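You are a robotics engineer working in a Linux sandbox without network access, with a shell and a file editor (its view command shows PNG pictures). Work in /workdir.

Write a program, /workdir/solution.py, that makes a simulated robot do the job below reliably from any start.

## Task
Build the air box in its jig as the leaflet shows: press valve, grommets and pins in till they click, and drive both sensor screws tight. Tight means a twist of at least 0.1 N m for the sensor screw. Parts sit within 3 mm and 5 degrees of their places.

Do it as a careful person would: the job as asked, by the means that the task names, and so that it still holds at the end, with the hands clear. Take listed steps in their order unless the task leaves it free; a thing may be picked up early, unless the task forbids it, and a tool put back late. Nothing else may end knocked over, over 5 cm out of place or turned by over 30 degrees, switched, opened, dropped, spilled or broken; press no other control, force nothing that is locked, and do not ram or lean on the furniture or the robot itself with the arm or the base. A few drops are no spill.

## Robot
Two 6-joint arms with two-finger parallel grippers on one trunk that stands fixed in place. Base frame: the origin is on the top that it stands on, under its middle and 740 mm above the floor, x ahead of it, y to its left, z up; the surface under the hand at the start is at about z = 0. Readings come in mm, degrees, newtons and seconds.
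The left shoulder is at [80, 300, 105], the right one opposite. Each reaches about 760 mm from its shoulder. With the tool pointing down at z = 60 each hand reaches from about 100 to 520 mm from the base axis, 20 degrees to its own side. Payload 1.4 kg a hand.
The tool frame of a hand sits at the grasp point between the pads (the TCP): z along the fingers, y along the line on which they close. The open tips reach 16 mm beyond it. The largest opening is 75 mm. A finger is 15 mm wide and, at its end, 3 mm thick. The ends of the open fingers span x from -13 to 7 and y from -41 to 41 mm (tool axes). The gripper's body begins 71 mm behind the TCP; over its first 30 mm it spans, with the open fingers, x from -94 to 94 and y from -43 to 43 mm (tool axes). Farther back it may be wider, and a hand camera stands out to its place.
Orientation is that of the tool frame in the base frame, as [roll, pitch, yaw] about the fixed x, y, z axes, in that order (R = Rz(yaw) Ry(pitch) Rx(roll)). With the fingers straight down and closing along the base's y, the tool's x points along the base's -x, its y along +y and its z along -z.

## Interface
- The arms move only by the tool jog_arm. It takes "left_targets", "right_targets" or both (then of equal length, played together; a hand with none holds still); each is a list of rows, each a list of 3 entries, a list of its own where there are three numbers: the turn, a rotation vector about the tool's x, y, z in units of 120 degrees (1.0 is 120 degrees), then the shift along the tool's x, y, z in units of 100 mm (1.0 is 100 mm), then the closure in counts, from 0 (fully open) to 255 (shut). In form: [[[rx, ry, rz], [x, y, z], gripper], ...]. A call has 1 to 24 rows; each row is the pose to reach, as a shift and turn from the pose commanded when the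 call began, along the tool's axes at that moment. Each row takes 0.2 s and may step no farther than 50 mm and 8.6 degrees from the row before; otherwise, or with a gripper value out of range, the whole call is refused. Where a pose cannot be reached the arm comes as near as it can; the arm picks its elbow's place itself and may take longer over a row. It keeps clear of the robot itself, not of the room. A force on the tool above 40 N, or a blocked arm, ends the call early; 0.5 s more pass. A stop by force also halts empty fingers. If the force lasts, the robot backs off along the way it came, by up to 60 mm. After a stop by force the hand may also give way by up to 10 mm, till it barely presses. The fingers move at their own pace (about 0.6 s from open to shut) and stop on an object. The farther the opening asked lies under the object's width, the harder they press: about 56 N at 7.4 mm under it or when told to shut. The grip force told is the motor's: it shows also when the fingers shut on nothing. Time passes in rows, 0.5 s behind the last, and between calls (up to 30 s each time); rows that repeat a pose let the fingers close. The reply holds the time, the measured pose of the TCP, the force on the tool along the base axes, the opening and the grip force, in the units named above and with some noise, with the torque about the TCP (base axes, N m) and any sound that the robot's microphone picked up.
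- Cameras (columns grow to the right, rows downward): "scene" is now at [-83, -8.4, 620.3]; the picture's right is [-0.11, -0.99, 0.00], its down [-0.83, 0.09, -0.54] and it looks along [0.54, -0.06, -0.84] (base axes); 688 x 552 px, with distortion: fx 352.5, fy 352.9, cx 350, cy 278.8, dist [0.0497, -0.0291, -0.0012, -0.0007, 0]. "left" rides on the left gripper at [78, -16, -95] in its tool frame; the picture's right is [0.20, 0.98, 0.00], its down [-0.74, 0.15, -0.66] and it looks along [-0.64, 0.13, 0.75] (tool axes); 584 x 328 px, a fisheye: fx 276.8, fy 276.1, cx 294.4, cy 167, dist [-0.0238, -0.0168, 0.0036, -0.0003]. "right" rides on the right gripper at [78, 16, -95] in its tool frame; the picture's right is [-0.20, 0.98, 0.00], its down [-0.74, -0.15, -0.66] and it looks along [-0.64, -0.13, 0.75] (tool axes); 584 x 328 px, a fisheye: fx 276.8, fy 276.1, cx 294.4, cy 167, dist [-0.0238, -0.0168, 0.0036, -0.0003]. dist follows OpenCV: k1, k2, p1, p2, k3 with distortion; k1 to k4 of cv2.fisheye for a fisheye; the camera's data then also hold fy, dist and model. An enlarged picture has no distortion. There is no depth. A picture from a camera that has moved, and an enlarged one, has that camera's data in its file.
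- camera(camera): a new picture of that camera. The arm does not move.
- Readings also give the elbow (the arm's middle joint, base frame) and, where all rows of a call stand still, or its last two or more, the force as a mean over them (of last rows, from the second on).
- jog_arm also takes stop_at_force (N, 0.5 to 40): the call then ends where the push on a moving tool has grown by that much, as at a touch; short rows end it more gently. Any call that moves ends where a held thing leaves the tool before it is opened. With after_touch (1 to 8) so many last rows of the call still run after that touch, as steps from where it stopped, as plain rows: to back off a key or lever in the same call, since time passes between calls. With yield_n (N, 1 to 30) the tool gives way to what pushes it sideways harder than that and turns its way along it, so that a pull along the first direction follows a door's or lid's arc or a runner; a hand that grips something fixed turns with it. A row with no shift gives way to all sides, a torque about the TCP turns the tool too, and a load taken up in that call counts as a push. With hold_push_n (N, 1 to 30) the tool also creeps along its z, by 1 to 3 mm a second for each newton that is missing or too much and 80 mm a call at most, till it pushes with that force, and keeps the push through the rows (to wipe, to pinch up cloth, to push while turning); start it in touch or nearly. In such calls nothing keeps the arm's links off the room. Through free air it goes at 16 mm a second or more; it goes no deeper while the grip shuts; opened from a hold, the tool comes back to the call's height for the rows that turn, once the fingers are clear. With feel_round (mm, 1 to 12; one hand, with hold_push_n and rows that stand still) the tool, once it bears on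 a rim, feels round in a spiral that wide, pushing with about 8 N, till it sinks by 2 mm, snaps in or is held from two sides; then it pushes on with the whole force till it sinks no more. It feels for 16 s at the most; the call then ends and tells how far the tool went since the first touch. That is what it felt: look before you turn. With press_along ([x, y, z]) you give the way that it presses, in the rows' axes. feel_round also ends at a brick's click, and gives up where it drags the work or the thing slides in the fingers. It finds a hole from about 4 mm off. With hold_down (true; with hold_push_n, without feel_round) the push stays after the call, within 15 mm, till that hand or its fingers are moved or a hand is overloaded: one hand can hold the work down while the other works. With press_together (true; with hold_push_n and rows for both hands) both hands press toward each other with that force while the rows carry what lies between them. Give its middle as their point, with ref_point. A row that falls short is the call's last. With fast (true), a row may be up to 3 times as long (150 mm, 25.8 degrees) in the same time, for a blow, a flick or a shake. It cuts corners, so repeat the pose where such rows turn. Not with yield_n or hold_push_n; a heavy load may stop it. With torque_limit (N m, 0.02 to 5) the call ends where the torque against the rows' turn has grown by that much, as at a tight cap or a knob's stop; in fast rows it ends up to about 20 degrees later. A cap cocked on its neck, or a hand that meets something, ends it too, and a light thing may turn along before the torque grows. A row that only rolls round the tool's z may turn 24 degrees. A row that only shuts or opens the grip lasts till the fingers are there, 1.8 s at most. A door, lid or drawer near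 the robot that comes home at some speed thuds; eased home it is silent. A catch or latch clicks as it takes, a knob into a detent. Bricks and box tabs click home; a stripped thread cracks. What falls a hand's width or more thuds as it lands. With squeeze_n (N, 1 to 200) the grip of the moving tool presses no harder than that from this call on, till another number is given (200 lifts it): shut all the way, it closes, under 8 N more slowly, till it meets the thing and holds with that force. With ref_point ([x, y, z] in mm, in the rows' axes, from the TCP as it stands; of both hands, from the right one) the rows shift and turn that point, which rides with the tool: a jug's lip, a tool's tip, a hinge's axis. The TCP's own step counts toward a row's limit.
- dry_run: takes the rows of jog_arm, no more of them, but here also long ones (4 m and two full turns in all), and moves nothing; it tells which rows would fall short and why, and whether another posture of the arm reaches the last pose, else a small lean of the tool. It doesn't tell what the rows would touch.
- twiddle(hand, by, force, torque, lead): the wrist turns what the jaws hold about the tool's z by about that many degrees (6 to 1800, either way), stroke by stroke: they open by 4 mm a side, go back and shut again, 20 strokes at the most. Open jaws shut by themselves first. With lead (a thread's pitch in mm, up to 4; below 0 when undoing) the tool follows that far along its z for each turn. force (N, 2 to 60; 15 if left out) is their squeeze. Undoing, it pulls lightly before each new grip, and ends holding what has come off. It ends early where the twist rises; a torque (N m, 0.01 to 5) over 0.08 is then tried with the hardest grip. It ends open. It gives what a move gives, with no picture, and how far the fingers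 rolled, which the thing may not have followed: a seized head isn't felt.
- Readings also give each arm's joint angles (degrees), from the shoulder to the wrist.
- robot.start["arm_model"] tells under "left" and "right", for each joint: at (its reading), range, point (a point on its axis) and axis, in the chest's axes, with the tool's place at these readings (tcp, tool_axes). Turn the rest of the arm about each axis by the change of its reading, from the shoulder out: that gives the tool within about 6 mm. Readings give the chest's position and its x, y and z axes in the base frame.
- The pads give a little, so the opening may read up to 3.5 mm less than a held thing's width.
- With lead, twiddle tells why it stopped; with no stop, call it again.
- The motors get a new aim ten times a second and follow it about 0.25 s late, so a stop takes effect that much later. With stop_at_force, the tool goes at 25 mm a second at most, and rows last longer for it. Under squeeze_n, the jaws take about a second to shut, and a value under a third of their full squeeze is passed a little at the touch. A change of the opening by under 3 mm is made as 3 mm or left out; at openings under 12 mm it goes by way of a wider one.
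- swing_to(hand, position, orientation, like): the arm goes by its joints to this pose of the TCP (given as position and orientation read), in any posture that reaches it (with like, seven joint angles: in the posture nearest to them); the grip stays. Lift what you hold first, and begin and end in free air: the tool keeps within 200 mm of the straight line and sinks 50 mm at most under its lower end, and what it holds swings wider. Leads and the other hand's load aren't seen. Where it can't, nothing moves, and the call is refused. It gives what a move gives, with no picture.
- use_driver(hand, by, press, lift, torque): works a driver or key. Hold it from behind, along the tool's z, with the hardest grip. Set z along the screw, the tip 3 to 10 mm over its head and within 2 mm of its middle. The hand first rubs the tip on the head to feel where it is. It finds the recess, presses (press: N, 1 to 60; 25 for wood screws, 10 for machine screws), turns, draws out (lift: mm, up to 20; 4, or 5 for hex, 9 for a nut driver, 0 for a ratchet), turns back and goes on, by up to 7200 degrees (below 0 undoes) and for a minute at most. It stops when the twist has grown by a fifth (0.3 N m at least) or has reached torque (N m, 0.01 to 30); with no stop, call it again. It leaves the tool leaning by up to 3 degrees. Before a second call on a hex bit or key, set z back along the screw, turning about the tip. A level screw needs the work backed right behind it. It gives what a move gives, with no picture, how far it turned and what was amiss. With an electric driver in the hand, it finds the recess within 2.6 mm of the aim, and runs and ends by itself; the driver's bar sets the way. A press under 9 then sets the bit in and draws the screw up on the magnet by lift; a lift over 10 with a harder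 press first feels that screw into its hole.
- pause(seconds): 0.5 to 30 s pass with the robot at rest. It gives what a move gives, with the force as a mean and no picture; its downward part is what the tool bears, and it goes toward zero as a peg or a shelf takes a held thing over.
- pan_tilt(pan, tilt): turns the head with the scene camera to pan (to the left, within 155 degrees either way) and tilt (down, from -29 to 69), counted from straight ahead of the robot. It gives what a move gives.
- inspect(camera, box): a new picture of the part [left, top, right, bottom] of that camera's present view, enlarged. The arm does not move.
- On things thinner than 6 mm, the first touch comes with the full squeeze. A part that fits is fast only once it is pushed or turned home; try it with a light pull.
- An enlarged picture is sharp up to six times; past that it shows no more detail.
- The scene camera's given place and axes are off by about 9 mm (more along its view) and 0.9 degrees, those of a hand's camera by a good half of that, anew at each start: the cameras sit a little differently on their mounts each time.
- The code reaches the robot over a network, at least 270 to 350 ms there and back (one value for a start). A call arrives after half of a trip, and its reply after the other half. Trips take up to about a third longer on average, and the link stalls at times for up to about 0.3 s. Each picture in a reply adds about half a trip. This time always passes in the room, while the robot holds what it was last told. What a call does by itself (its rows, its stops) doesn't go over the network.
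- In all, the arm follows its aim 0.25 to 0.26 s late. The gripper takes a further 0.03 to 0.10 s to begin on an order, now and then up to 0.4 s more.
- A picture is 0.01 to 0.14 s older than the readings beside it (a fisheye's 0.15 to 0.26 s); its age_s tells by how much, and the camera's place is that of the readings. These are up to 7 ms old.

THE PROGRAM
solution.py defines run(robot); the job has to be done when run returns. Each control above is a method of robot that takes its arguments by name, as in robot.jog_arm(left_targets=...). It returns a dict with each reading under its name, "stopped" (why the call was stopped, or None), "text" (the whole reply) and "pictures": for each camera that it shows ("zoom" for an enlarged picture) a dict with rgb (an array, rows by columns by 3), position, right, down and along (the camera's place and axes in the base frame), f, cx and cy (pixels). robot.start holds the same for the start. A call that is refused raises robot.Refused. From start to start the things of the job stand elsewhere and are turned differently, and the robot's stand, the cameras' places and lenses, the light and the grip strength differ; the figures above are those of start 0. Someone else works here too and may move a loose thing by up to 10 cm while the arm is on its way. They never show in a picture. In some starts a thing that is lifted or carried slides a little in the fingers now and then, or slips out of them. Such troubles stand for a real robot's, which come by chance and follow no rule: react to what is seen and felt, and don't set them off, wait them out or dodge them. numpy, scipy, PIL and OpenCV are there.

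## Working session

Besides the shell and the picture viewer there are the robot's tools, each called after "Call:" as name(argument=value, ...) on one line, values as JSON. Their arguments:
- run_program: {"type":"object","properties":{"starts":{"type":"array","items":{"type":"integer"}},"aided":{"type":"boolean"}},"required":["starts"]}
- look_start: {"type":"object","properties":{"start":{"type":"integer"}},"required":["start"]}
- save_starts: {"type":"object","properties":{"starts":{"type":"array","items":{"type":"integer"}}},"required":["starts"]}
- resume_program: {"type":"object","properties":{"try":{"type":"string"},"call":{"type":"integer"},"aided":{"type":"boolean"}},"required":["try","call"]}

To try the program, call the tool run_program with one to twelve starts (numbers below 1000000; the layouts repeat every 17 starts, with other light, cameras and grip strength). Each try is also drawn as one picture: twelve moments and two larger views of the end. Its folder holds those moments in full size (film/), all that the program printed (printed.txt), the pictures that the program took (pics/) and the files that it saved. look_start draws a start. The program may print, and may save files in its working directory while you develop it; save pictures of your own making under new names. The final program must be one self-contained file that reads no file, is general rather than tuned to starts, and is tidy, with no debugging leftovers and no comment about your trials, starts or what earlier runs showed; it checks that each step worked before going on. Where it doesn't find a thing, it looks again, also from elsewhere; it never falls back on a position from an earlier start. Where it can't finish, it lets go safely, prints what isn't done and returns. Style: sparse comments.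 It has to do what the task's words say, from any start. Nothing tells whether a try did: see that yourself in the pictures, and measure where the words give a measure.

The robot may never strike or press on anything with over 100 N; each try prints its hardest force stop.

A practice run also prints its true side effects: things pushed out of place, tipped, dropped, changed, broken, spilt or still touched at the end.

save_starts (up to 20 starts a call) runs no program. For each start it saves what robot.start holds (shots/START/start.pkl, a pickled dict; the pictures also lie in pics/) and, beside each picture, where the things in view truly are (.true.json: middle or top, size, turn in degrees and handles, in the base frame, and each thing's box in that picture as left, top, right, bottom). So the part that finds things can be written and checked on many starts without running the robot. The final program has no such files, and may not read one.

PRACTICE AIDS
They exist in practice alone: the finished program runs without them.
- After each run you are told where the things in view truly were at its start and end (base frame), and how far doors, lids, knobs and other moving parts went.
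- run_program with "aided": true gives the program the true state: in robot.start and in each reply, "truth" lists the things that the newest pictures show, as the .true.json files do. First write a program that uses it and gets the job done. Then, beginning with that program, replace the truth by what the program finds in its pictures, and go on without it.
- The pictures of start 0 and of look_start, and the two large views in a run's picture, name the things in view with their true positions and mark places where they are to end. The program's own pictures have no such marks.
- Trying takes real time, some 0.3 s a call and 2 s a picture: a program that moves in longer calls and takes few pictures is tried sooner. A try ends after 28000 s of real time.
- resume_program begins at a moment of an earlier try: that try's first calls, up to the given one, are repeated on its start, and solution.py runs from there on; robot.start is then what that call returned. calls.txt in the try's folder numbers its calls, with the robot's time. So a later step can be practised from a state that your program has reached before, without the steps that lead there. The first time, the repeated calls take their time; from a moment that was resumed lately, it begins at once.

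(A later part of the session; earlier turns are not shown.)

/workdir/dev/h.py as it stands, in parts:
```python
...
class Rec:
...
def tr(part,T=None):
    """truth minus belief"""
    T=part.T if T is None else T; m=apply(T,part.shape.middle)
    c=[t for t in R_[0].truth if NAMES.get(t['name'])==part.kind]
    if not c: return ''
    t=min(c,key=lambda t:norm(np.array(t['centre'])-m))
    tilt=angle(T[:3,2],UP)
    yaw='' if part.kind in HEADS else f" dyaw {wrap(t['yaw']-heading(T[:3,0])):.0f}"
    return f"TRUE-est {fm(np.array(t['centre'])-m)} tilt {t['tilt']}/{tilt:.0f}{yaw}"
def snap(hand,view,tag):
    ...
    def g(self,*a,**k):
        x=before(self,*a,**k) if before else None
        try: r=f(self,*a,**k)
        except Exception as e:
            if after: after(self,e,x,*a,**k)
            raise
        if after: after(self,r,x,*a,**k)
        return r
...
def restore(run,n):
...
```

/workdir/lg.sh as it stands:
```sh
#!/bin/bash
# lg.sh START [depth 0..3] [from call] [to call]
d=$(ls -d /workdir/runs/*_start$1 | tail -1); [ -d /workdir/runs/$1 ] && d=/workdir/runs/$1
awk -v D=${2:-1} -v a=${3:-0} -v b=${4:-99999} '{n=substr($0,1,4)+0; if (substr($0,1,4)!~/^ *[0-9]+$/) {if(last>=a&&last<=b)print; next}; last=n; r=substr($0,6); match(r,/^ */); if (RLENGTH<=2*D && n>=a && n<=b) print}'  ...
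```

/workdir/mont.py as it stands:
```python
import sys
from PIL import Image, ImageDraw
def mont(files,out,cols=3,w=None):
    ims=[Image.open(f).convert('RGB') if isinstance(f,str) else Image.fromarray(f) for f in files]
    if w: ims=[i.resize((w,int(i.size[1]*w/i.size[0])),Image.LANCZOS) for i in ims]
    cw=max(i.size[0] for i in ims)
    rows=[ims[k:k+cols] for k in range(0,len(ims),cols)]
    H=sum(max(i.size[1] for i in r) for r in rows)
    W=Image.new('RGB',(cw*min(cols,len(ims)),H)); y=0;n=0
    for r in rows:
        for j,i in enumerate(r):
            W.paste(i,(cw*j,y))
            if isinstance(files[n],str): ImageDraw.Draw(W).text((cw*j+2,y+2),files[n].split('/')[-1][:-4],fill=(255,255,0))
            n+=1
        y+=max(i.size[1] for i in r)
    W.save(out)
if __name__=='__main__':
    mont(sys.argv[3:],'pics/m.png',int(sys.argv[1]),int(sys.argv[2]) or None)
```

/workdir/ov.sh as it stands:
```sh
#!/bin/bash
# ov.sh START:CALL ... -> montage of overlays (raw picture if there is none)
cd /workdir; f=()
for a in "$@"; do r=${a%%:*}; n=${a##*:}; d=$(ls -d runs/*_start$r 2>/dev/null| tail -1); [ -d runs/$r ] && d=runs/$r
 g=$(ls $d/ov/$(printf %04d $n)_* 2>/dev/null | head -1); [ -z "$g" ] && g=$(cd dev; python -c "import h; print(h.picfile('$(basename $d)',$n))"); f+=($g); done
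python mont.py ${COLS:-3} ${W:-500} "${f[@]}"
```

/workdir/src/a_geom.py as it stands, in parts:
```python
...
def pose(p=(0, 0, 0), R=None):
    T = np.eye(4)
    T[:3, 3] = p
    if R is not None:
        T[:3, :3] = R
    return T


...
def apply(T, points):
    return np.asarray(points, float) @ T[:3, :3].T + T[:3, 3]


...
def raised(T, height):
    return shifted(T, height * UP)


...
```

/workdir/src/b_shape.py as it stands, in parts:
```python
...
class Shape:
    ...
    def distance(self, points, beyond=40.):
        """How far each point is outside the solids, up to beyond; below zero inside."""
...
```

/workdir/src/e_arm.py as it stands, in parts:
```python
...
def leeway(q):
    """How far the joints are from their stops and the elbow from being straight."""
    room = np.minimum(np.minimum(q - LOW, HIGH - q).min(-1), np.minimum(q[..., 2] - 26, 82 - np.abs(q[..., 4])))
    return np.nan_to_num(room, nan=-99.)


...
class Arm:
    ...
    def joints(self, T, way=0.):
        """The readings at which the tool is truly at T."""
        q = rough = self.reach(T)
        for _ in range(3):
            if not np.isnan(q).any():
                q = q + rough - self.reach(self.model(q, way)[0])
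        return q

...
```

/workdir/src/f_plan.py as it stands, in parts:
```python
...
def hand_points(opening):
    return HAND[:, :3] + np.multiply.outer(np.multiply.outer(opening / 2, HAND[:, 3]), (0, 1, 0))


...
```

```bash
cd /workdir; cat src/d_vision.py
```

```text
# ---------------------------------------------------------------- matching shapes in pictures

BINS = 8


def hidden(eye, points, things):
    out = np.zeros(len(points), bool)
    for thing in things:
        back = inv(thing.T)
        out |= thing.shape.hides(apply(back, eye), apply(back, points))
    return out


class View:
    """An undistorted picture and the pose T of its camera."""

    def __init__(self, picture, T):
        self.rgb, self.T, self.cov = picture['rgb'], T, None
        self.f, self.c = picture['f'], np.array([picture['cx'], picture['cy']]) - .5
        self.size = np.array(self.rgb.shape[1::-1])
        self.maps = {}
        grain = np.abs(self.tones[:, 2:] - self.tones[:, :-2])[::4, ::4]
        self.noise = max(1., 1.5 * float(np.median(norm(grain, axis=2))))

    @property
    def tones(self):
        if 'tones' not in self.maps:
            self.maps['tones'] = cv2.GaussianBlur(255 * (self.rgb.astype(np.float32) / 255) ** .7, (0, 0), .8)
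        return self.maps['tones']

    def project(self, points):
        p = apply(inv(self.T), points)
        return self.f * p[..., :2] / np.maximum(p[..., 2:], 1e-3) + self.c

    def inside(self, pixels, border=3):
        return np.all((pixels > border) & (pixels < self.size - 1 - border), -1)

    def ground(self, pixels, height=0.):
        """Where the rays through these pixels meet a level plane."""
        p = (np.asarray(pixels, float) - self.c) / self.f
        rays = np.concatenate([p, np.ones_like(p[..., :1])], -1) @ self.T[:3, :3].T
        return self.T[:3, 3] + rays * (height - self.T[2, 3]) / np.minimum(rays[..., 2:], -1e-3)

    def scale(self, point):
        """Pixels per mm at a point."""
        return self.f / max(apply(inv(self.T), point)[2], 1.)

    def covered(self, things):
        """The pixels that these things take up."""
        mask = np.zeros(self.rgb.shape[:2], np.uint8)
        for thing in things:
            for corners in thing.shape.solids:
                pixels = self.project(apply(thing.T, corners))
                if np.abs(pixels).max() < 2e4:
                    cv2.fillConvexPoly(mask, cv2.convexHull(pixels.round().astype(np.int32)), 1)
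        return mask > 0

    def visible(self, thing, others=(), most=500, border=3):
        """The edge points of a thing that should show, and their tangents, in its own frame."""
        points, tangents = thing.shape.edges(apply(inv(thing.T), self.T[:3, 3]))
        world = apply(thing.T, points)
        keep = np.nonzero(self.inside(self.project(world), border))[0]
        if len(keep) > 2 * most:
            keep = keep[np.linspace(0, len(keep) - 1, 2 * most).astype(int)]
        keep = keep[~hidden(self.T[:3, 3], world[keep], [thing] + [o for o in others if o is not thing])]
        return points[keep], tangents[keep]

    def normals(self, points, tangents):
        pixels = self.project(points)
        along = unit(self.project(points + .1 * tangents) - pixels)
        return pixels, along[..., ::-1] * [-1, 1]

    def nearest_edges(self, pixels, normals, sigma):
        """The offset along each normal to the likeliest edge of the picture, and its strength."""
        reach = int(2.5 * sigma + 3)
        steps = np.arange(-reach, reach + 1.)
        line = pixels[:, None] + normals[:, None] * steps[:, None]
        strips = [cv2.remap(self.tones, (line + k * normals[:, None, ::-1] * [1, -1]).astype(np.float32), None,
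                            cv2.INTER_LINEAR, borderMode=cv2.BORDER_REPLICATE) for k in (-1.5, 0, 1.5)]
        mean = sum(strips) / 3
        slope = norm(mean[:, 2:] - mean[:, :-2], axis=2)
        skew = norm(strips[2] - strips[0], axis=2)[:, 2:-2]
        a, b, c = slope[:, :-2], slope[:, 1:-1], slope[:, 2:]
        offsets = steps[2:-2] + np.clip(.5 * (a - c) / np.minimum(a - 2 * b + c, -1e-6), -.5, .5)
        strength = np.clip(b - self.noise - .6 * skew, 0, None) * ((b >= a) & (b > c))
        strength /= strength + 3 * self.noise + 4
        best = np.argmax(strength * np.exp(-.5 * (offsets / sigma) ** 2), 1)
        rows = np.arange(len(pixels))
        return offsets[rows, best], strength[rows, best]

    def edge_distances(self):
        """For each edge direction, how far each pixel is from such an edge."""
        if 0 not in self.maps:
            gx, gy = (cv2.Sobel(self.tones, cv2.CV_32F, *d, scale=.25) for d in ((1, 0), (0, 1)))
            xx, yy, xy = (np.sum(a * b, 2) for a, b in ((gx, gx), (gy, gy), (gx, gy)))
            size, turn = np.sqrt(xx + yy), .5 * np.arctan2(2 * xy, xx - yy)
            thin = cv2.Canny((8 * size * np.cos(turn)).astype(np.int16), (8 * size * np.sin(turn)).astype(np.int16),
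                             8 * (2 * self.noise + 1), 8 * (3.5 * self.noise + 3), L2gradient=True) > 0
            close = [np.abs((turn / math.pi * BINS - k + BINS / 2) % BINS - BINS / 2) < .9 for k in range(BINS)]
            self.maps[0] = np.array([cv2.distanceTransform((~(thin & c)).astype(np.uint8), cv2.DIST_L2, 3)
                                     for c in close])
        return self.maps[0]

    def edge_maps(self, blur):
        if blur not in self.maps:
            near = np.exp(-.5 * np.minimum(self.edge_distances() / blur, 9) ** 2)
            clutter = np.array([cv2.blur(m, (int(8 * blur) + 9,) * 2) for m in near])
            self.maps[blur] = near - .7 * clutter
        return self.maps[blur]

    def scores(self, points, tangents, shifts, blur, in_pixels=False):
        """How well these edges match after each of the shifts."""
        if len(points) < 8:
            return np.zeros(len(shifts))
        pixels, normals = self.normals(points, tangents)
        bins = np.round(np.arctan2(normals[:, 1], normals[:, 0]) / math.pi * BINS).astype(int) % BINS
        moved = pixels + shifts[:, None] if in_pixels else self.project(points + shifts[:, None])
        u, v = np.moveaxis(np.clip(np.round(moved), 0, self.size - 1).astype(int), -1, 0)
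        seen = self.inside(moved, 1)
        return (self.edge_maps(blur)[bins, v, u] * seen).sum(1) / np.maximum(seen.sum(1), .6 * len(points))

    def support(self, thing, others=(), within=1.5):
        """The share of a thing's visible edges that the picture bears out, and how many points that is of."""
        points, tangents = self.visible(thing, others)
        if len(points) < 8:
            return 0., len(points)
        within = max(within, .45 * self.scale(thing.middle))
        offsets, strength = self.nearest_edges(
            *self.normals(apply(thing.T, points), tangents @ thing.T[:3, :3].T), within)
        return float(np.mean(np.minimum(1, 2.5 * strength) * (np.abs(offsets) < within))), len(points)


def grid(reach, step):
    n = max(1, math.ceil(reach / step))
    g = np.array(list(itertools.product(np.arange(-n, n + 1) * step, repeat=2)), float)
    return g[norm(g, axis=1) <= reach + step / 2]


def edge_rows(view, thing, points, tangents, sigma):
    """Weighted residuals of a thing's edges, and how they change with a shift of each point."""
    world = apply(thing.T, points)
    pixels, normals = view.normals(world, tangents @ thing.T[:3, :3].T)
    offsets, strength = view.nearest_edges(pixels, normals, sigma)
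    p = apply(inv(view.T), world)
    rate = np.c_[normals, -np.sum(normals * p[:, :2], 1) / p[:, 2]] * view.f / p[:, 2:] @ view.T[:3, :3].T
    gap = max(thing.shape.step * view.scale(world.mean(0)), 1.)
    weight = strength / (1 + (offsets / (.6 * sigma)) ** 2) ** 2 * min(1., gap / 12) / (.5 + .1 * sigma ** 2)
    return world, rate, offsets, weight


def refine(pairs, free, others=(), sigmas=(5, 3, 3, 1.5, 1.5, 1), means=None):
    """Moves the free views and things so that each (view, thing) pair agrees; gives the joint covariance.

    A list among the free ones holds views from the same camera pose.
    """
    groups = [x if isinstance(x, list) else [x] for x in free]
    free = [group[0] for group in groups]
    start = means or [x.T for x in free]
    prior = np.zeros((6 * len(free),) * 2)
    for k, x in enumerate(free):
        prior[6 * k:6 * k + 6, 6 * k:6 * k + 6] = np.linalg.inv(x.cov + 1e-8 * np.eye(6))
    H = prior
    for n, sigma in enumerate(sigmas):
        if n in (0, len(sigmas) // 2):
            edges = [view.visible(thing, others) for view, thing in pairs]
        H, g = prior.copy(), prior @ np.concatenate([between(x.T, T) for x, T in zip(free, start)])
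        for (view, thing), (points, tangents) in zip(pairs, edges):
            if len(points) < 5:
                continue
            world, rate, offsets, weight = edge_rows(view, thing, points, tangents, sigma)
            J = np.zeros((len(points), len(H)))
            for k, x in enumerate(free):
                sign = (thing in groups[k]) - (view in groups[k])
                if sign:
                    J[:, 6 * k:6 * k + 6] = sign * np.c_[rate, np.cross(world - x.T[:3, 3], rate) * DEG]
            H += J.T @ (J * weight[:, None])
            g += J.T @ (weight * offsets)
        for group, d in zip(groups, np.linalg.solve(H, g).reshape(-1, 6)):
            for x in group:
                x.T = nudged(x.T, d)
    return np.linalg.inv(H)


def search(view, thing, others, reach, turns=(0,), keep=1, frame=None):
    """The best matching poses of a thing, as (score, pose), among shifts in a frame's plane and turns about its z.

    Without a frame, the shifts are level and the turns are about the thing's middle.
    """
    start, found = thing.T, []
    frame = pose(thing.middle) if frame is None else frame
    scale = view.scale(thing.middle)
    step = max(2.5 / scale, reach / 10)
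    shifts = grid(reach, step) @ frame[:3, :2].T
    for turn in turns:
        thing.T = frame @ pose(R=rz(turn)) @ inv(frame) @ start
        points, tangents = view.visible(thing, others, 150, -int(reach * scale))
        scores = view.scores(apply(thing.T, points), tangents @ thing.T[:3, :3].T, shifts, max(2, round(.7 * step * scale)))
        scores -= .02 * norm(shifts, axis=1) / reach
        found.append((scores.max(), shifted(thing.T, shifts[scores.argmax()])))
    thing.T = start
    return sorted(found, key=lambda c: -c[0])[:keep]


def best_of(found, count):
    return [x for _, x in sorted(found, key=lambda c: -c[0])[:count]]


def aim_view(view, things, others, reach, rolls=(0,)):
    """Turns a view's camera so that known things fall on their edges; reach is in degrees."""
    pixels = reach * DEG * view.f
    step = max(3., pixels / 14)
    shifts, start, found = grid(pixels, step), view.T, []
    parts = [(t, *view.visible(t, others, 250, -int(pixels))) for t in things]
    points = np.vstack([apply(t.T, p) for t, p, _ in parts])
    tangents = np.vstack([u @ t.T[:3, :3].T for t, _, u in parts])
    if len(points) < 20:
        return 0.
    stride = 1 + len(points) // 400
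    centre = np.r_[(view.size / 2 - view.c) / view.f, 1]
    for roll in rolls:
        view.T = start @ pose(R=rot(unit(centre) * roll))
        scores = view.scores(points[::stride], tangents[::stride], shifts, max(2, round(.7 * step)), True)
        moved = centre + np.r_[shifts[scores.argmax()] / view.f, 0]
        found.append((scores.max(), view.T @ pose(R=turn_onto(moved, centre))))
    score, view.T = max(found, key=lambda c: c[0])
    return score


def fit_best(view, thing, others, starts, bias=0.):
    """Refines a thing from each of these poses and keeps the one that the picture bears out best.

    With a bias, a pose that lies far from the first one has to be that much better for each mm or degree.
    """
    results, wide = [], max(1, min(view.scale(thing.middle) / 4, thing.shape.radius / 8))
    for thing.T in starts:
        refine([(view, thing)], [thing], others, (3 * wide, 3 * wide, 2 * wide, 1.5 * math.sqrt(wide), 1.5, 1))
        results.append((*view.support(thing, others), thing.T))
    enough = max(count for _, count, _ in results) / 2 + 1
    results = [(support * min(1, count / enough), T) for support, count, T in results]
    support, thing.T = max(results, key=lambda r: r[0] - bias * min(10, norm(between(starts[0], r[1]))))
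    return support


def scattered(T, cov, count):
    rng = np.random.default_rng(0)
    return [T] + [nudged(T, d) for d in rng.multivariate_normal(np.zeros(6), cov, count)]
```

```bash
cd /workdir; cat src/f_plan.py
```

```text
# ---------------------------------------------------------------- grips

TIP = np.array([[6.5, 0, 15.5], [-4, 0, 15.5], [-7.5, 0, 12]])
PAD = np.array([1., 0, 8])
# Round parts as radius and height of the head, and radius and length of the shank.
HEADS = {'valve': (11, 11, 7, 7.2), 'grommet': (14.5, 10.8, 10, 11), 'pin': (8, 13, 4, 16), 'screw': (5.4, 4.1, 2.9, 14)}
NARROW = 5
ROUND_SCREW = 2 * HEADS['screw'][0] + NARROW


def hand_outline():
    """Points on the shut hand and wrist as x, y, z, the finger that carries them and their class of margin."""
    points = []
    for z in np.r_[15.5, 12:-13:-4, -20:-61:-8]:
        back, front, thick = (np.interp(-z, -FINGER[:, 0], FINGER[:, k]) for k in (1, 2, 3))
        points += [(x, side * y, z, side, 1 + (z < -15)) for x in np.linspace(back, front, 2 + (z > 15) + 2 * (z < -15))
                   for y in (0, thick) for side in (-1, 1)]
    points += [(x, y, z, 0, 3) for x in np.linspace(-94, 12, 6) for y in np.linspace(-43, 43, 5) for z in (-66, -95)]
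    points += [(x, y, z, 0, 3) for x, z in ((35, -85), (55, -85), (78, -90), (95, -88), (106, -108), (95, -128))
               for y in (-34, -11, 11, 34)]
    points += [(30 * math.cos(t) - 44, 30 * math.sin(t), z, 0, 3) for t in np.arange(8) * math.pi / 4
               for z in (-115, -140, -165)]
    return np.array(points)


HAND = hand_outline()


def hand_points(opening):
    return HAND[:, :3] + np.multiply.outer(np.multiply.outer(opening / 2, HAND[:, 3]), (0, 1, 0))


def opening_for(kind, width):
    return np.minimum(width + (16 if kind in LARGE else 10 if kind == 'screw' else 12), OPEN)


class Grips:
    """Tool poses in a part's frame with their widths and costs, and the turns that leave the part the same."""

    def __init__(self, grips, turns=(0,), clear_of=None):
        if clear_of:
            grips = [g for g in grips if clear_of.distance(apply(g[0], hand_points(g[1] + 8))).min() > 1]
        self.poses, self.widths, self.costs = map(np.array, zip(*grips))
        self.angles, self.turns = turns, np.array([pose(R=rz(a)) for a in turns])


def reaching(R, centre, beyond):
    """A tool pose with its pads at a point on a lying part's axis and its tips no farther than beyond past the axis."""
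    tool = centre - R @ PAD
    side = np.sign(R[0, 2])
    tool[0] -= side * max(0, (side * (tool + TIP @ R.T)[:, 0]).max() - beyond)
    return pose(tool, R)


def round_grips(radius, height, shank, length):
    """Grips across a round head from all angles, and some across the shank or end to end that only serve to carry."""
    grips, flat = [], height < 5
    beyond = radius - min(2, .15 * radius)
    ways = [(lean, beyond, 0.) for lean in range(-175, 181, 5)] + [(lean, 2.8, 1.5) for lean in range(30, 60, 5) if flat]
    for lean, past, cost in ways:
        T = reaching(ry(180 + lean), np.array([0, 0, height / 2]), past)
        tips = apply(T, TIP)[:, 2]
        T[2, 3] += max(0, (-4 if flat else 2) - tips.min()) * (abs(lean) < 70)
        T[2, 3] -= max(0, tips.max() - height + 2) * (abs(lean) > 110)
        grips.append((T, 2 * radius, cost))
    past = shank if flat else beyond
    for flip in (0, 180):
        endwise = reaching(ry(90) @ rz(90 + flip), np.array([0, 0, (height - length) / 2]), past - 1)
        grips += [(endwise @ pose((-x, 0, 0)), height + length, 5 + x) for x in (0, 3.5)]
        if length > 12:
            grips += [(reaching(ry(90 + lean) @ rz(flip), np.array([0, 0, -.62 * length]), past - .7), 2 * shank, 6.)
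                      for lean in (-30, -15, 0, 15)]
    return Grips(grips, np.arange(0, 360, 7.5 if flat else 15))


def side_grips(centre, width, turn, floor, most, cost=0., depths=(0,)):
    """Grips that close level across a place, leaning by up to most either way, with the tips above floor."""
    grips = []
    for flip, depth, lean in itertools.product((0, 180), depths, np.arange(-most, most + 1, 7.5)):
        R = rz(turn + flip) @ ry(180 + lean)
        tool = centre - R @ (PAD - depth * UP)
        tool[2] += max(0, floor - (tool + TIP @ R.T)[:, 2].min())
        grips.append((pose(tool, R), width, cost - .1 * depth))
    return grips


def on_tips(foot, R, x, width=0.):
    """A tool pose whose fingers' lowest corner is level with foot, and whose end is over it at x."""
    tool = foot - R @ (x, 0, TIP[0, 2])
    tool[2] += foot[2] - (tool + TIP @ R.T)[:, 2].min() + abs(R[2, 1]) * (width / 2 + FINGER[0, 3])
    return pose(tool, R)


GRIPS = {kind: round_grips(*sizes) for kind, sizes in HEADS.items()}
GRIPS['housing'] = Grips(
    [g for a in (-1, 1) for g in side_grips(np.array([0, 65.8 * a, 60]), 3.6, 0, 57, 37.5)
     + side_grips(np.array([96.5 * a, 0, 60]), 3.2, 90, 57, 37.5, 3)] + side_grips(np.array([0, 83, 26]), 38, 90, 10, 7.5, 4),
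    clear_of=SHAPES['housing'])
GRIPS['filter'] = Grips(side_grips(np.array([0, 0, 46]), 12, 0, 41, 52.5)
                        + side_grips(np.array([0, 0, 46]), 50, 90, 41, 52.5, 1), (0, 180), SHAPES['filter'])
GRIPS['cover'] = Grips(side_grips(np.array([-6, 0, 50]), 36, 0, 42, 60) + side_grips(np.array([54, 0, 65]), 44, 90, 59, 60, 1.5),
                       clear_of=SHAPES['cover'])
GRIPS['sensor'] = Grips(side_grips(np.array([0, 0, 14]), 23.2, 90, 7, 90, 0, (0, -5))
                        + side_grips(np.array([0, -6.2, 14]), 34.5, 0, 7, 90, 1, (0, -5)))
# The shut fingers with their lowest corner on the origin.
TOUCHES = Grips([(on_tips(np.zeros(3), ry(180 + lean), np.interp(lean, (-10, 10), (6.5, -4))), 0, 0.)
                 for lean in range(-50, 51, 10)], np.arange(0, 360, 15))


def resting(kind, R):
    """A part turned by R, standing on a level plane with its middle over the origin."""
    shape = SHAPES[kind]
    return pose(np.r_[-(R @ shape.middle)[:2], -(shape.corners @ R[2]).min()], R)


def stable_turns(shape, centre):
    faces = np.unique(ConvexHull(shape.corners).equations.round(3), axis=0)
    feet = centre - faces[:, :3] * (faces @ np.r_[centre, 1])[:, None]
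    downs = faces[(feet @ faces[:, :3].T + faces[:, 3]).max(1) < .2, :3]
    return [turn_onto(down + [1e-6, 0, 0], -UP) for down in downs]


RESTS = {kind: [resting(kind, R) for R in turns] for kind, turns in dict(
    **dict.fromkeys(PLATES + LARGE, [rz(0)]), sensor=stable_turns(SHAPES['sensor'], np.array([0, -1, 7.])),
    valve=map(ry, (0, 180, 90, 77, 64)), grommet=map(ry, (0, 180, 90, 78, 66)), pin=map(ry, (90, 180)),
    screw=map(ry, (78, 180))).items()}

# ---------------------------------------------------------------- room to move

MARGINS, GAPS = (0, 1, 4, 10, 25), np.array([0, 0, 2, 5, 40])
RISE = pose(UP) - pose()
CORNER, CELLS = np.array([-400, -1100]), np.array([1400, 2200])


def relief(thing):
    """The heights of a thing on the grid of cells, as its first cell and a patch."""
    corners = apply(thing.T, thing.shape.corners)
    first = np.floor(corners[:, :2].min(0)).astype(int) - 1
    patch = np.zeros(np.ceil(corners[:, :2].max(0)).astype(int) + 2 - first, np.float32)
    for planes, ball in zip(thing.shape.planes, thing.shape.balls):
        normals = planes[:, :3] @ thing.T[:3, :3].T
        ends, rise = planes[:, 3] + normals @ thing.T[:3, 3] + .3, np.where(np.abs(normals[:, 2]) < 1e-5, 1e-5, normals[:, 2])
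        centre = apply(thing.T, ball[:3])[:2] - first
        (x0, y0), (x1, y1) = np.maximum(centre - ball[3] - 1, 0).astype(int), np.minimum(centre + ball[3] + 2, patch.shape).astype(int)
        x, y = np.ogrid[x0 + first[0]:x1 + first[0], y0 + first[1]:y1 + first[1]]
        z = ((ends - normals[:, 0] * x[..., None]) - normals[:, 1] * y[..., None]) / rise
        top, bottom = z[..., rise > 0].min(-1), z[..., rise < 0].max(-1)
        patch[x0:x1, y0:y1] = np.maximum(patch[x0:x1, y0:y1], np.where(top >= bottom, top - .3, 0))
    return first - CORNER, patch


class Ground:
    """How high things stand on the bench, widened by each of the margins."""

    def __init__(self, things, unknown):
        heights = unknown.copy()
        for thing in things:
            if thing.relief is None or norm(between(thing.relief[0], thing.T)) > .3:
                thing.relief = thing.T, *relief(thing)
            _, (x, y), patch = thing.relief
            if min(x, y) >= 0 and np.all(np.add((x, y), patch.shape) <= CELLS):
                area = heights[x:x + patch.shape[0], y:y + patch.shape[1]]
                np.maximum(area, patch, out=area)
        heights = np.int16(10 * heights + .5)
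        self.tenths = np.array([cv2.dilate(heights, np.ones((2 * m + 1,) * 2)) for m in MARGINS])

    def height(self, points, margin=1):
        x, y = np.moveaxis(np.clip(np.round(points[..., :2]).astype(int) - CORNER, 0, CELLS - 1), -1, 0)
        return self.tenths[margin, x, y] / 10

    def clearance(self, arm, q, opening, load=None, care=0):
        """How far the arm at each of these readings is from touching the bench or itself; care shifts the margins."""
        frames = arm.frames(q)
        tool = frames[-1]
        hand = hand_points(np.broadcast_to(opening, len(q)))
        classes = HAND[:, 4].astype(int)
        if load is not None:
            hand = np.concatenate([hand, np.broadcast_to(load, (len(q), *load.shape))], 1)
            classes = np.r_[classes, np.ones(len(load), int)]
        points = hand @ tool[:, :3, :3].transpose(0, 2, 1) + tool[:, None, :3, 3]
        gaps = points[..., 2] - self.height(points, np.minimum(classes + care, 4)) - GAPS[classes]
        elbow, wrist, knuckle = (frame[:, None, :3, 3] for frame in frames[2:5])
        motor = knuckle - np.array([[35], [68]]) * frames[3][:, None, :3, 0]
        limbs = np.concatenate([elbow, (elbow + wrist) / 2, wrist, knuckle, motor], 1)
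        out = np.minimum(gaps.min(1), (limbs[..., 2] - self.height(limbs, 4) - GAPS[4]).min(1))
        return np.minimum(out, crowding(arm, q) - 50)


def crowding(arm, q):
    """How near the hand comes to the middle of the arm's own links or its foot, or the arm to the pole."""
    frames = arm.frames(q)
    points = HAND[HAND[:, 2] > -130, :3][::3] @ frames[-1][:, :3, :3].transpose(0, 2, 1) + frames[-1][:, None, :3, 3]
    foot, shoulder, elbow, wrist = (frame[:, None, :3, 3] for frame in frames[:4])
    limbs = np.concatenate([*np.linspace(shoulder, elbow, 4), *np.linspace(elbow, wrist, 7)], 1)
    out = np.minimum(norm(points[..., :2], axis=-1).min(1) + 12, norm(limbs[..., :2], axis=-1).min(1) - 35)
    for a, b in ((foot * (1, 1, 0), foot), (shoulder, elbow), (elbow, wrist)):
        t = np.clip(np.sum((points - a) * (b - a), -1) / np.sum((b - a) ** 2, -1), 0, 1)
        out = np.minimum(out, norm(points - a - t[..., None] * (b - a), axis=-1).min(1))
    for posture in arm.refused:
        out[norm((q - posture) * (1, 1, 1, .7, .7, .4), axis=1) < 7] = 0
    return out


def climb(arm, q, heights):
    """Postures above q, leaning outward and drawn in as far as the wrist needs."""
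    T, (out, axis) = arm.frames(q)[-1], rz(q[0]).T[:2]
    changes = sorted(itertools.product(range(0, 70, 2), (0, 15, 30, 60, 90)), key=lambda c: c[0] + c[1])
    poses = np.array([pose(T[:3, 3] - pull * out, rot(-lean * axis) @ T[:3, :3]) for lean, pull in changes])
    postures = [q]
    for height in heights:
        options = arm.reach(poses + height * RISE)
        options = options[leeway(options) > min(5, leeway(q) - .1)]
        postures.append(options[0] if len(options) else postures[-1])
    return postures


def resample(corners, step):
    """Joint angles along a chain of postures, about a step of the hand apart, and the way gone at each."""
    corners = np.array(corners)
    way = np.r_[0, np.cumsum(1e-6 + norm(np.diff(corners, axis=0) * (7, 7, 6, 5, 5, 4.5), axis=1))]
    at = step(way[-1]) if callable(step) else np.linspace(0, way[-1], int(way[-1] / step) + 2)
    return np.array([np.interp(at, way, c) for c in corners.T]).T, at


def route(arm, start, goal, ground, opening, load):
    """A chain of postures that stays well clear of everything once it has left its ends, or as clear as can be; or None."""
    heights = (15, 30, 50, 75, 105, 140, 180, 230)
    up, down = climb(arm, start, heights), climb(arm, goal, heights)
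    ends = min(ground.clearance(arm, np.array([start, goal]), opening, load).min(), 0) - .5

    def chains():
        yield [up[:a + 1] + down[b::-1] for a in range(len(up)) for b in range(len(down))]
        middle = np.array([-5, 85, 65, 0, 0.])
        vias = [[np.r_[start[0], middle], np.r_[goal[0], middle]]]
        vias += [[q] for q in np.where(arm.chance.random((60, 6)) < .5, up[4], down[4]) + arm.chance.normal(0, 12, (60, 6))
                 if leeway(q) > 5 and ground.clearance(arm, q[None], opening, load, 3) > 30]
        yield [up[:a + 1] + via + down[b::-1] for via in vias[:25] for a, b in ((1, 1), (3, 3), (5, 5), (8, 8), (1, 5), (5, 1))]

    fallbacks = [(0., None)]
    for options in chains():
        for chain in sorted(options, key=lambda c: resample(c, 1e3)[1][-1]):
            path, _ = resample(chain, 14)
            tips = arm.frames(path)[-1][:, :3, 3]
            aside = np.minimum(*(norm((tips - end) * (1, 1, .05), axis=1) for end in tips[[0, -1]]))
            spare = ground.clearance(arm, path, opening, load) - ends
            wide = np.where(aside < 40, 99, ground.clearance(arm, path, opening, load, 3))
            if np.all(spare >= np.minimum(.4 * aside, 15)) and np.all(wide > np.minimum(30, .3 * aside)):
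                return chain
            if np.all(spare >= np.minimum(.1 * aside, 4)):
                fallbacks.append((np.min(spare / (np.minimum(aside, 60) + 1)), chain))
    return max(fallbacks, key=lambda f: f[0])[1]


def grip_costs(arm, kind, T, ground, push=0., lift=30., grips=None, slack=0.):
    """What each grip, in each of the part's turns, costs with the part at T; inf where it can't be had."""
    grips = grips or GRIPS[kind]
    tools = T @ grips.turns[None] @ grips.poses[:, None]
    costs = np.full(tools.shape[:2], np.inf)
    k, s = np.nonzero((tools[..., 2, 2] < -.1) & (np.abs(tools[..., 2, 1]) < .45))
    tools = tools[k, s]
    q = arm.reach(tools)
    room = np.minimum(leeway(q), leeway(arm.reach(tools + lift * RISE)) + 2)
    if push:
        room = np.minimum(room, leeway(q + wind_up(arm.frames(q), -push * UP, tools[:, :3, 3])) + 2)
    keep = room > 3
    if keep.any():
        k, s, q, room, tools = (x[keep] for x in (k, s, q, room, tools))
        gap, tight = ground.clearance(arm, q, opening_for(kind, grips.widths[k])), np.zeros(len(q))
        for spare in (NARROW, 1):
            short = gap < -slack
            if short.any():
                gap[short] = ground.clearance(arm, q[short], grips.widths[k[short]] + spare, care=-1)
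                tight += short * (1 + (spare < NARROW))
        lean = np.arccos(np.clip(-tools[:, 2, 2], -1, 1)) / DEG
        sight = np.linspace(PAD, arm.eye[:3, 3], 14)[2:] @ tools[:, :3, :3].transpose(0, 2, 1) + tools[:, None, :3, 3]
        blind = np.any(ground.height(sight, 0) > sight[..., 2] + 8, 1)
        if kind in LARGE:
            blind = blind + np.maximum(.6 - unit(sight[:, -1] - sight[:, 0])[:, 2], 0)
        costs[k, s] = np.where(gap < -slack, np.inf, grips.costs[k] / 2 + (lean / 35) ** 2 + 40 * tools[:, 2, 1] ** 2
                               + 8 / room + .5 / (.3 + np.maximum(gap, 0)) - 2 * np.minimum(gap, 0)
                               + 3 * tight + 5 * blind + np.maximum(110 - crowding(arm, q), 0) / 8)
    return costs


def cheapest_way(arms, kind, start, goals, stops, ground, ready, slack):
    """The legs (arm, grip, where to) that bring a part to one of its goals, by way of stops if need be.

    A goal is (cost, pose, push, lift); a stop is (pose at which it is let go, pose in which it comes to rest).
    The arm that is ready is preferred; slack is how far the first grip may cut into the margins.
    """
    def costs(T, *how, **options):
        return np.concatenate([grip_costs(arm, kind, T, ground, *how, **options).min(1) + arm.handicap[kind]
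                               + (arm is not ready) for arm in arms])

    leave, enter = [costs(start, slack=slack)], [np.inf]
    finish = np.array([goal[0] + costs(*goal[1:]) for goal in goals])
    best = [(0., [])]
    for extra in ([], stops):
        for release, rest in extra:
            enter.append(costs(release))
            leave.append(costs(rest) if np.isfinite(enter[-1]).any() else enter[-1])
            best.append((np.inf, []))
        for _ in range(3 * bool(extra)):
            reached = np.array([total + c for (total, _), c in zip(best, leave)])
            for n in range(1, len(best)):
                i, k = np.unravel_index(np.argmin(reached + enter[n]), reached.shape)
                if reached[i, k] + enter[n][k] + 6 < best[n][0]:
                    best[n] = reached[i, k] + enter[n][k] + 6, best[i][1] + [(k, extra[n - 1][0])]
        totals = np.array([total + c for (total, _), c in zip(best, leave)])[:, None] + finish
        i, g, k = np.unravel_index(np.argmin(totals), totals.shape)
        if totals[i, g, k] < 12 or extra is stops:
            break
    if not np.isfinite(totals[i, g, k]):
        return None
    count = len(GRIPS[kind].poses)
    return totals[i, g, k], [(arms[k // count], k % count, T) for k, T in best[i][1] + [(k, goals[g][1])]]


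def free_spots(ground, mat, radius, arms, keep_off, most):
    """Bare places on the mat where the arms work well, spread out, the roomiest first."""
    step = 4
    heights = ground.tenths[2, ::step, ::step] / 10
    room, tall = (step * cv2.distanceTransform(np.uint8(free), cv2.DIST_L2, 5) for free in (mat & (heights < 1), heights < 30))
    cells = np.argwhere(room > radius + 14)
    spots, room, tall = cells * step + CORNER, room[tuple(cells.T)], tall[tuple(cells.T)]
    reach = np.array([norm(spots - (60, 300 * arm.side), axis=1) for arm in arms])
    merit = (np.minimum(room - radius, 50) + .5 * np.minimum(tall, 120) + .6 * np.minimum(norm(spots - keep_off, axis=1), 230)
             - np.maximum(190 - norm(spots, axis=1), 0) - np.maximum(110 - spots[:, 0], 0))
    chosen = []
    for zone in itertools.islice(itertools.cycle([reach.max(0)] + list(reach)), most):
        value = merit - np.maximum(np.abs(zone - 290) - 50, 0)
        if len(value) and value.max() > 0:
            chosen.append(spots[value.argmax()])
            merit = merit - 300 * np.maximum(1 - norm(spots - chosen[-1], axis=1) * math.sqrt(most) / 240, 0)
    return chosen


def stops_for(kind, spots):
    """Where a part may be set down on its way, as (pose when let go, pose at rest)."""
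    yaws = range(0, 360, 45)
    if kind in ('valve', 'grommet'):
        poses = [(ry(0), ry(0))] + [(rz(yaw) @ ry(tilt), rz(yaw) @ ry(90)) for yaw in yaws for tilt in (90, 102)]
    elif kind in HEADS:
        poses = [(rz(yaw) @ RESTS[kind][0][:3, :3],) * 2 for yaw in yaws]
    else:
        poses = [(rz(yaw) @ R,) * 2 for yaw in yaws for R in [rx(0), rx(-90)][:1 + (kind == 'sensor')]]
    return [tuple(shifted(resting(kind, R), (*spot, 0)) for R in pair) for spot in spots for pair in poses]


def widest_stroke(arm, foot, ground):
    """The cost and the tool's poses of the best clockwise turn of the fingers round a screw that stands at foot."""
    step, best = 4, (np.inf, None)
    outward = unit(np.cross(foot - (60, 300 * arm.side, 0), UP))
    for lean, x, tilt in itertools.product(range(-55, 51, 5), (-3.5, -1, 1.5, 4), (0, 4, 8)):
        start = on_tips(foot, ry(180 + lean), x)
        rise = apply(start, (x, 0, TIP[0, 2]))[2] - foot[2] + 5 * math.sin(tilt * DEG)
        if rise > 2.1 or x + 6.5 * math.sin(lean * DEG) > 5.5:
            continue
        tools = np.array([on_tips(foot, rot(tilt * outward) @ rz(-yaw) @ start[:3, :3], x, 11) for yaw in range(0, 360, step)])
        q = arm.reach(tools)
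        good = (leeway(q) > 1.5) & (leeway(arm.reach(tools + 9 * RISE)) > 0)
        if good.any():
            good[good] = (ground.clearance(arm, q[good], ROUND_SCREW, care=-1) > -.6) & (crowding(arm, q[good]) > 75)
        for count in range(15, 4, -1):
            windows = (np.arange(len(tools))[:, None] + np.arange(count)) % len(tools)
            windows = windows[good[windows].all(1) & (np.abs(np.diff(q[windows], axis=1)).max((1, 2)) < 20)]
            if len(windows):
                room = np.minimum(leeway(q)[windows].min(1), 8)
                cost = 2 * rise + .3 * tilt + abs(lean) / 30 - .2 * room.max() - 10 * math.log(count - 2.5)
                best = min(best, (cost, tools[windows[room.argmax()]]), key=lambda b: b[0])
                break
    return best
```

```bash
cd /workdir; ./lg.sh 163 2 265 400 | sed -E 's/  +/ /g; s/TRUE-est/T-e/' | cut -c1-140 | head -90
```

```text
 265 STEP 9 fit the pin robot 535s real 650s cpu 86s mem 340
 270 pick left pin k 23 at [223.6 344.5 8.0] tilt 89
 274 see pin [-2.2 0.1 0.1 -0.1 0.2 -0.1] sup 0.84 T-e [1.6 -0.6 -0.1] tilt 90/89
 274 way_in lean 29 aside 0.00 spare 12.00
 280 shut 19.80
 282 pick -> the pin is not where it was w 26.80
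 282 !! Setback: the pin is not where it was
 282 at persist fit fetch pick
 282 recover
 304 survey 
 304 pick left pin k 44 at [274.4 334.5 8.0] tilt 90
 308 see pin [0.9 -0.5 0.1 -0.2 -0.7 3.8] sup 0.77 T-e [-0.3 -0.1 -0.1] tilt 90/90
 308 way_in lean 45 aside 3.36 spare 12.00
 313 shut 14.40
 316 grip [0.3 0.2 -0.5 0.0 0.4 0.0] sup 0.64 w 14.40 T-e [-1.1 0.1 -0.8] tilt 90/90
 316 insert pin tilt 0
 321 grip [0.4 0.1 -0.3 -0.0 -0.3 -0.0] sup 0.74 w 14.40 T-e [-0.0 0.4 2.6] tilt 2/1
 324 grip [0.0 -0.0 0.0 0.0 0.3 0.0] sup 0.72 w 14.40 T-e [-0.3 0.5 2.5] tilt 1/0
 324 feel_way 1 ray [-0.2 -0.1 -1.0] lean 45
 328 tap [-0.3 -0.6 13.7] [-0.8 -1.3 -0.9] T-e [0.2 -0.1 2.8] tilt 2/1
 329 stir [-2.3 1.0 12.3] [0.4 0.5 0.1] T-e [0.7 -0.3 4.2] tilt 0/1
 329 felt [-8.8 1.0 12.8] P 0.00 err [0.3 0.1 2.0]
 331 tap [0.3 -0.7 14.2] [-0.1 0.1 -0.2] T-e [0.9 0.3 2.1] tilt 1/0
 332 stir [-0.1 -0.5 8.6] [-0.1 -0.3 -0.1] T-e [0.4 0.2 3.7] tilt 1/0
 333 stir [-0.0 -1.7 4.9] [-1.4 0.7 0.3] T-e [1.1 1.0 4.4] tilt 2/1
 334 stir [0.2 -1.4 2.9] [-1.1 0.6 0.3] T-e [0.8 0.8 4.4] tilt 2/1
 334 felt [0.0 -1.5 1.6] P 1.00 err [0.2 0.5 2.0]
 338 press 30 False [0.2 0.9 -7.2] [1.0 0.6 0.2] T-e [0.8 -1.0 11.5] tilt 1/1
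 338 feel_way -> False False
 341 grip [0.0 0.0 0.0 0.0 0.0 0.0] sup 0.73 w 14.40 T-e [0.0 1.0 2.8] tilt 3/3
 344 grip [0.0 0.0 -0.1 -0.0 0.0 -0.0] sup 0.75 w 14.40 T-e [-0.1 1.6 2.1] tilt 1/1
 344 feel_way 1.40 ray [-0.2 -0.1 -1.0] lean 45
 350 tap [2.0 1.0 19.3] [-0.9 0.1 0.7] T-e [2.4 2.4 2.0] tilt 1/1
 351 stir [0.5 1.5 18.5] [-0.4 1.0 0.1] T-e [2.7 2.0 2.8] tilt 1/1
 351 felt [-6.0 1.5 19.2] P 0.00 err [-0.4 -0.2 -2.9]
 357 tap [-0.6 0.8 18.2] [-0.5 0.0 0.2] T-e [1.3 1.5 2.4] tilt 1/0
 358 stir [-2.2 -1.1 15.5] [-1.4 1.0 0.2] T-e [3.6 3.1 4.1] tilt 1/2
 359 stir [0.1 -0.7 16.8] [-1.1 -0.3 0.5] T-e [1.6 2.8 2.8] tilt 1/1
 359 felt [0.5 -0.5 20.2] P 0.00 err [-0.7 -0.6 -3.6]
 365 tap [0.6 -0.0 18.0] [-0.9 0.3 -0.4] T-e [1.4 1.7 1.8] tilt 1/1
 366 stir [1.2 -0.2 17.2] [-0.6 -0.1 0.6] T-e [0.9 1.9 2.6] tilt 1/0
 366 felt [3.1 0.6 21.4] P 0.00 err [-0.5 -0.2 -4.2]
 372 tap [-0.3 0.1 17.4] [-0.2 1.5 1.8] T-e [2.0 1.1 2.7] tilt 1/2
 373 stir [0.2 -1.2 14.9] [-1.7 -0.1 -0.2] T-e [1.9 2.0 4.3] tilt 1/1
 374 stir [0.6 -1.5 14.6] [-1.3 0.6 0.5] T-e [1.4 1.4 4.5] tilt 1/1
 374 felt [0.5 0.8 19.5] P 0.00 err [-0.2 0.4 -4.0]
 380 tap [0.4 2.0 18.4] [-2.2 1.4 -0.8] T-e [2.3 1.4 2.0] tilt 1/2
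 381 stir [2.2 2.8 17.1] [-0.3 -0.4 0.6] T-e [1.0 1.1 2.3] tilt 1/0
 381 felt [0.2 1.4 21.7] P 0.00 err [-0.3 0.9 -4.4]
 387 tap [1.1 0.5 18.9] [-1.9 1.0 -0.4] T-e [1.2 1.5 2.0] tilt 1/2
 388 stir [4.0 0.5 18.3] [-0.6 -1.3 0.4] T-e [-0.1 1.9 1.6] tilt 2/1
 388 felt [5.4 -1.5 23.4] P 0.00 err [-0.3 0.4 -5.1]
 392 tap [0.5 -0.7 18.1] [-0.8 2.7 1.8] T-e [2.3 3.5 1.7] tilt 2/3
 393 stir [2.8 0.4 17.1] [-0.9 -1.6 -0.2] T-e [1.1 1.4 2.6] tilt 3/2
 393 felt [0.3 -1.0 22.4] P 0.00 err [0.2 -0.5 -5.6]
 398 tap [-0.0 -1.0 18.2] [0.6 -0.5 0.7] T-e [-1.0 0.7 2.0] tilt 2/1
 399 stir [0.6 -5.2 16.2] [-3.3 1.2 0.3] T-e [1.0 1.9 3.0] tilt 2/3
 399 felt [2.7 -1.2 22.0] P 0.00 err [0.0 -0.9 -5.8]
 399 feel_way -> False False
```

```bash
cd /workdir; ./lg.sh 154 2 254 510 | sed -E 's/  +/ /g; s/TRUE-est/T-e/' | cut -c1-130 | awk 'NR<48 || NR>105' | head -100
```

```text
 254 STEP 5 fit the grommet robot 540s real 604s cpu 85s mem 293
 254 pick right grommet k 27 at [160.7 245.1 11.2] tilt 0
 258 see grommet [-1.3 1.0 0.5 0.3 0.2 -0.0] sup 0.85 T-e [0.5 -1.1 -0.7] tilt 0/1
 258 way_in lean 41 aside 0.00 spare 12.00
 265 shut 27.60
 268 grip [0.4 -0.7 -0.5 2.4 0.3 -1.9] sup 0.91 w 27.60 T-e [0.6 -1.9 -1.7] tilt 2/2
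 268 insert grommet tilt 0
 273 grip [0.2 0.1 -0.1 -0.3 -0.1 0.1] sup 0.83 w 27.60 T-e [-2.3 -1.9 1.0] tilt 0/0
 276 grip [-0.1 0.0 0.0 -0.1 -0.2 0.1] sup 0.86 w 27.60 T-e [-2.1 -1.6 0.6] tilt 0/0
 276 feel_way 1 ray [0.6 0.8 -0.2] lean 40
 280 tap [2.0 0.8 7.0] [0.4 0.6 -0.1] T-e [-3.1 -1.6 1.6] tilt 1/1
 281 stir [4.5 0.3 4.6] [-0.0 -0.4 -0.1] T-e [-3.4 -1.2 2.0] tilt 1/1
 282 stir [4.3 0.9 4.7] [0.5 -0.3 -0.1] T-e [-3.3 -1.7 2.0] tilt 0/0
 282 felt [4.3 0.9 5.3] P 0.39 err [-1.3 -1.3 1.3]
 287 press 30 True [-0.2 -2.4 -2.7] [-0.8 1.0 -0.4] T-e [0.9 1.3 9.4] tilt 0/2
 290 tap [1.8 1.0 7.7] [0.2 0.3 0.1] T-e [-3.5 -1.7 2.0] tilt 1/0
 291 stir [4.9 0.3 5.4] [-0.0 -0.6 -0.5] T-e [-3.5 -1.1 2.3] tilt 0/1
 292 stir [5.5 0.7 5.6] [0.4 -0.5 -0.2] T-e [-4.0 -1.5 2.0] tilt 0/0
 292 felt [5.1 0.7 5.3] P 0.10 err [-2.1 -2.7 3.7]
 296 tap [0.9 -0.2 12.7] [-0.6 -1.7 1.9] T-e [-3.4 -2.6 1.9] tilt 1/2
 297 stir [0.5 -0.5 11.2] [0.3 -0.2 -0.5] T-e [-2.3 -3.1 2.4] tilt 1/0
 297 felt [3.2 3.3 6.9] P 0.02 err [-1.7 -2.7 4.0]
 303 tap [1.1 1.1 13.7] [0.8 1.2 -2.0] T-e [-3.5 -1.9 2.2] tilt 2/1
 304 stir [0.9 0.7 12.7] [0.1 -0.3 -0.2] T-e [-3.1 -1.7 2.1] tilt 1/0
 304 felt [4.1 6.8 9.1] P 0.00 err [-0.9 -1.6 2.9]
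 308 tap [1.5 0.5 12.0] [0.5 0.8 -2.6] T-e [-4.2 -1.8 1.7] tilt 3/1
 309 stir [4.2 1.3 8.3] [0.4 -0.9 0.7] T-e [-3.5 -1.6 1.4] tilt 1/1
 310 stir [5.5 1.9 8.1] [0.5 -0.5 -0.5] T-e [-4.0 -1.2 1.6] tilt 1/1
 310 felt [5.0 1.4 5.6] P 0.04 err [-0.9 -1.6 3.4]
 316 tap [2.1 -0.3 10.4] [-0.3 -0.1 0.4] T-e [-3.4 -2.1 1.9] tilt 3/1
 317 stir [2.6 -0.5 8.4] [0.1 -0.5 -0.1] T-e [-2.8 -1.8 2.8] tilt 2/1
 317 felt [2.8 3.0 5.4] P 0.03 err [-1.0 -1.8 3.9]
 321 tap [1.4 1.9 10.0] [0.5 -1.7 3.0] T-e [-3.3 -2.1 2.1] tilt 1/2
 322 stir [4.5 3.6 9.3] [0.4 -0.8 -0.2] T-e [-3.5 -1.8 2.8] tilt 2/1
 322 felt [4.7 2.0 5.4] P 0.01 err [-0.9 -1.2 4.3]
 325 tap [1.6 0.4 13.2] [-0.1 -1.1 -0.1] T-e [-3.5 -2.7 2.0] tilt 2/1
 326 stir [3.0 2.6 9.7] [0.9 -0.6 0.5] T-e [-2.9 -1.6 2.5] tilt 2/1
 327 stir [3.6 2.9 9.4] [0.9 -0.2 -0.7] T-e [-3.6 -1.9 2.8] tilt 3/1
 327 felt [3.6 1.2 5.5] P 0.00 err [-0.7 -0.9 4.4]
 327 feel_way -> False False
 330 grip [-0.1 0.2 -0.2 -2.1 1.4 1.8] sup 0.86 w 26.90 T-e [-2.4 -2.6 1.2] tilt 4/4
 333 grip [-0.0 -0.0 0.0 0.1 -0.0 -0.0] sup 0.89 w 26.90 T-e [-2.5 -2.3 0.5] tilt 1/1
 333 feel_way 1.40 ray [0.6 0.8 -0.2] lean 41
 336 tap [1.0 -1.0 9.3] [0.1 0.1 -0.3] T-e [-3.7 -1.6 0.6] tilt 1/0
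 337 stir [2.0 -0.2 5.4] [0.1 -0.2 0.7] T-e [-3.7 -1.4 1.4] tilt 0/0
 338 stir [3.5 0.1 5.2] [0.4 -0.4 -0.2] T-e [-4.1 -0.7 1.7] tilt 0/0
 338 felt [3.6 0.3 5.7] P 0.29 err [-1.7 -1.8 2.1]
 452 feel_way -> False False
 453 !! Setback: the grommet does not go in
 453 at persist fit insert
 453 recover
 456 grip [0.1 -0.0 0.0 0.0 0.3 -0.0] sup 0.89 w 26.90 T-e [-2.5 -2.0 0.9] tilt 1/1
 456 set_down [140.0 -64.0 11.0] tilt 0
 460 grip [-0.1 0.0 0.1 0.0 -0.2 0.0] sup 0.95 w 26.90 T-e [-1.6 -4.7 0.6] tilt 0/0
 480 survey 
 480 pick right grommet k 35 at [137.8 -67.4 11.3] tilt 0
 485 see grommet [1.8 0.7 -0.1 0.3 0.1 0.0] sup 0.97 T-e [-2.6 -0.3 -0.1] tilt 0/0
 485 way_in lean 0 aside 0.00 spare 12.00
 491 shut 27.40
 494 grip [-0.4 0.0 -0.1 0.2 0.2 0.0] sup 0.98 w 27.40 T-e [-2.5 -0.5 0.2] tilt 1/1
 494 insert grommet tilt 0
 498 grip [0.1 -0.1 0.0 0.3 0.5 -0.0] sup 0.96 w 27.40 T-e [-0.5 0.9 -0.7] tilt 1/1
 501 grip [-0.0 0.0 -0.1 -0.1 -0.3 -0.0] sup 0.94 w 27.40 T-e [-0.9 0.8 -0.3] tilt 1/0
 501 feel_way 1 ray [0.1 0.6 -0.8] lean 0
 504 tap [0.4 -1.7 5.7] [-0.9 0.6 -0.7] T-e [-2.0 1.7 -1.0] tilt 1/1
 505 stir [2.5 -1.0 0.8] [-0.1 -0.1 0.1] T-e [-2.0 1.1 -0.1] tilt 0/0
 506 stir [2.4 -0.7 0.9] [-0.1 -0.1 0.1] T-e [-1.8 0.8 -0.2] tilt 0/0
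 506 felt [2.3 -0.7 1.5] P 0.92 err [-0.9 -0.0 0.5]
 508 TEXT ['heard: snap'] 
 508 press 30 True [1.9 -0.2 -0.4] [0.0 0.1 0.1] snap T-e [-1.3 0.4 0.1] tilt 0/0
 508 feel_way -> True True
 510 STEP 6 fit the filter robot 1074s real 1223s cpu 113s mem 293
 510 pick right filter k 5 at [514.7 -132.4 28.6] tilt 0
```

```bash
cd /workdir; COLS=3 W=560 ./ov.sh 154:272 154:275 154:276; cd dev; python - <<'F'
from h import *
h,v=restore(154,276)
ho=h.bench.one('housing'); g=h.held
seat=min([s for s in SEATS if s.kind=='grommet'],key=lambda s:norm(apply(ho.T,s.at)-g.middle)); print(seat)
G=inv(h.grip); T=h.T@h.grip
home=pose(apply(ho.T,seat.at),T[:3,:3])
for dz in (10,7,4,0):
    tool=raised(home,dz)@G
    P=apply(tool,hand_points(np.array(27.6)))
    out=[]
    for t in h.bench.things:
        if t is not g and t.kind in SHAPES:
            d=t.shape.distance(apply(inv(t.T),P)); 
            if d.min()<15: out.append((t.kind,round(d.min(),1),HAND[d.argmin(),:3].round()))
    print(dz,out,'low',P[:,2].min().round(1),HAND[P[:,2].argmin(),:3], h.joints(tool).round())
print(apply(G,TIP).round(1), leeway(h.joints(tool)))
F
```

```text
Seat(kind='grommet', host='housing', at=(124, -38, 55), depth=11, stop=7.5, mouth=1.7, lift=23, push=30)
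10 [('housing', np.float64(3.9), array([ 6., -3., 16.]))] low 70.9 [ 6.5 -2.8 15.5] [  0. -19. 133.  47.  37. -50.]
7 [('jig', np.float64(14.0), array([ 6., -3., 16.])), ('housing', np.float64(0.9), array([ 6., -3., 16.]))] low 67.9 [ 6.5 -2.8 15.5] [  0. -19. 133.  46.  37. -50.]
4 [('jig', np.float64(11.0), array([ 6., -3., 16.])), ('housing', np.float64(-2.0), array([ 6.,  0., 16.]))] low 64.9 [ 6.5 -2.8 15.5] [  0. -19. 134.  45.  37. -50.]
0 [('jig', np.float64(7.0), array([ 6., -3., 16.])), ('housing', np.float64(-3.8), array([ 6.,  0., 16.]))] low 60.9 [ 6.5 -2.8 15.5] [  0. -19. 135.  44.  37. -50.]
[[-0.9  0.9 -5.3]
 [ 7.1  0.6  1.4]
 [ 7.5  0.4  6.4]] 40.41976918281907
```

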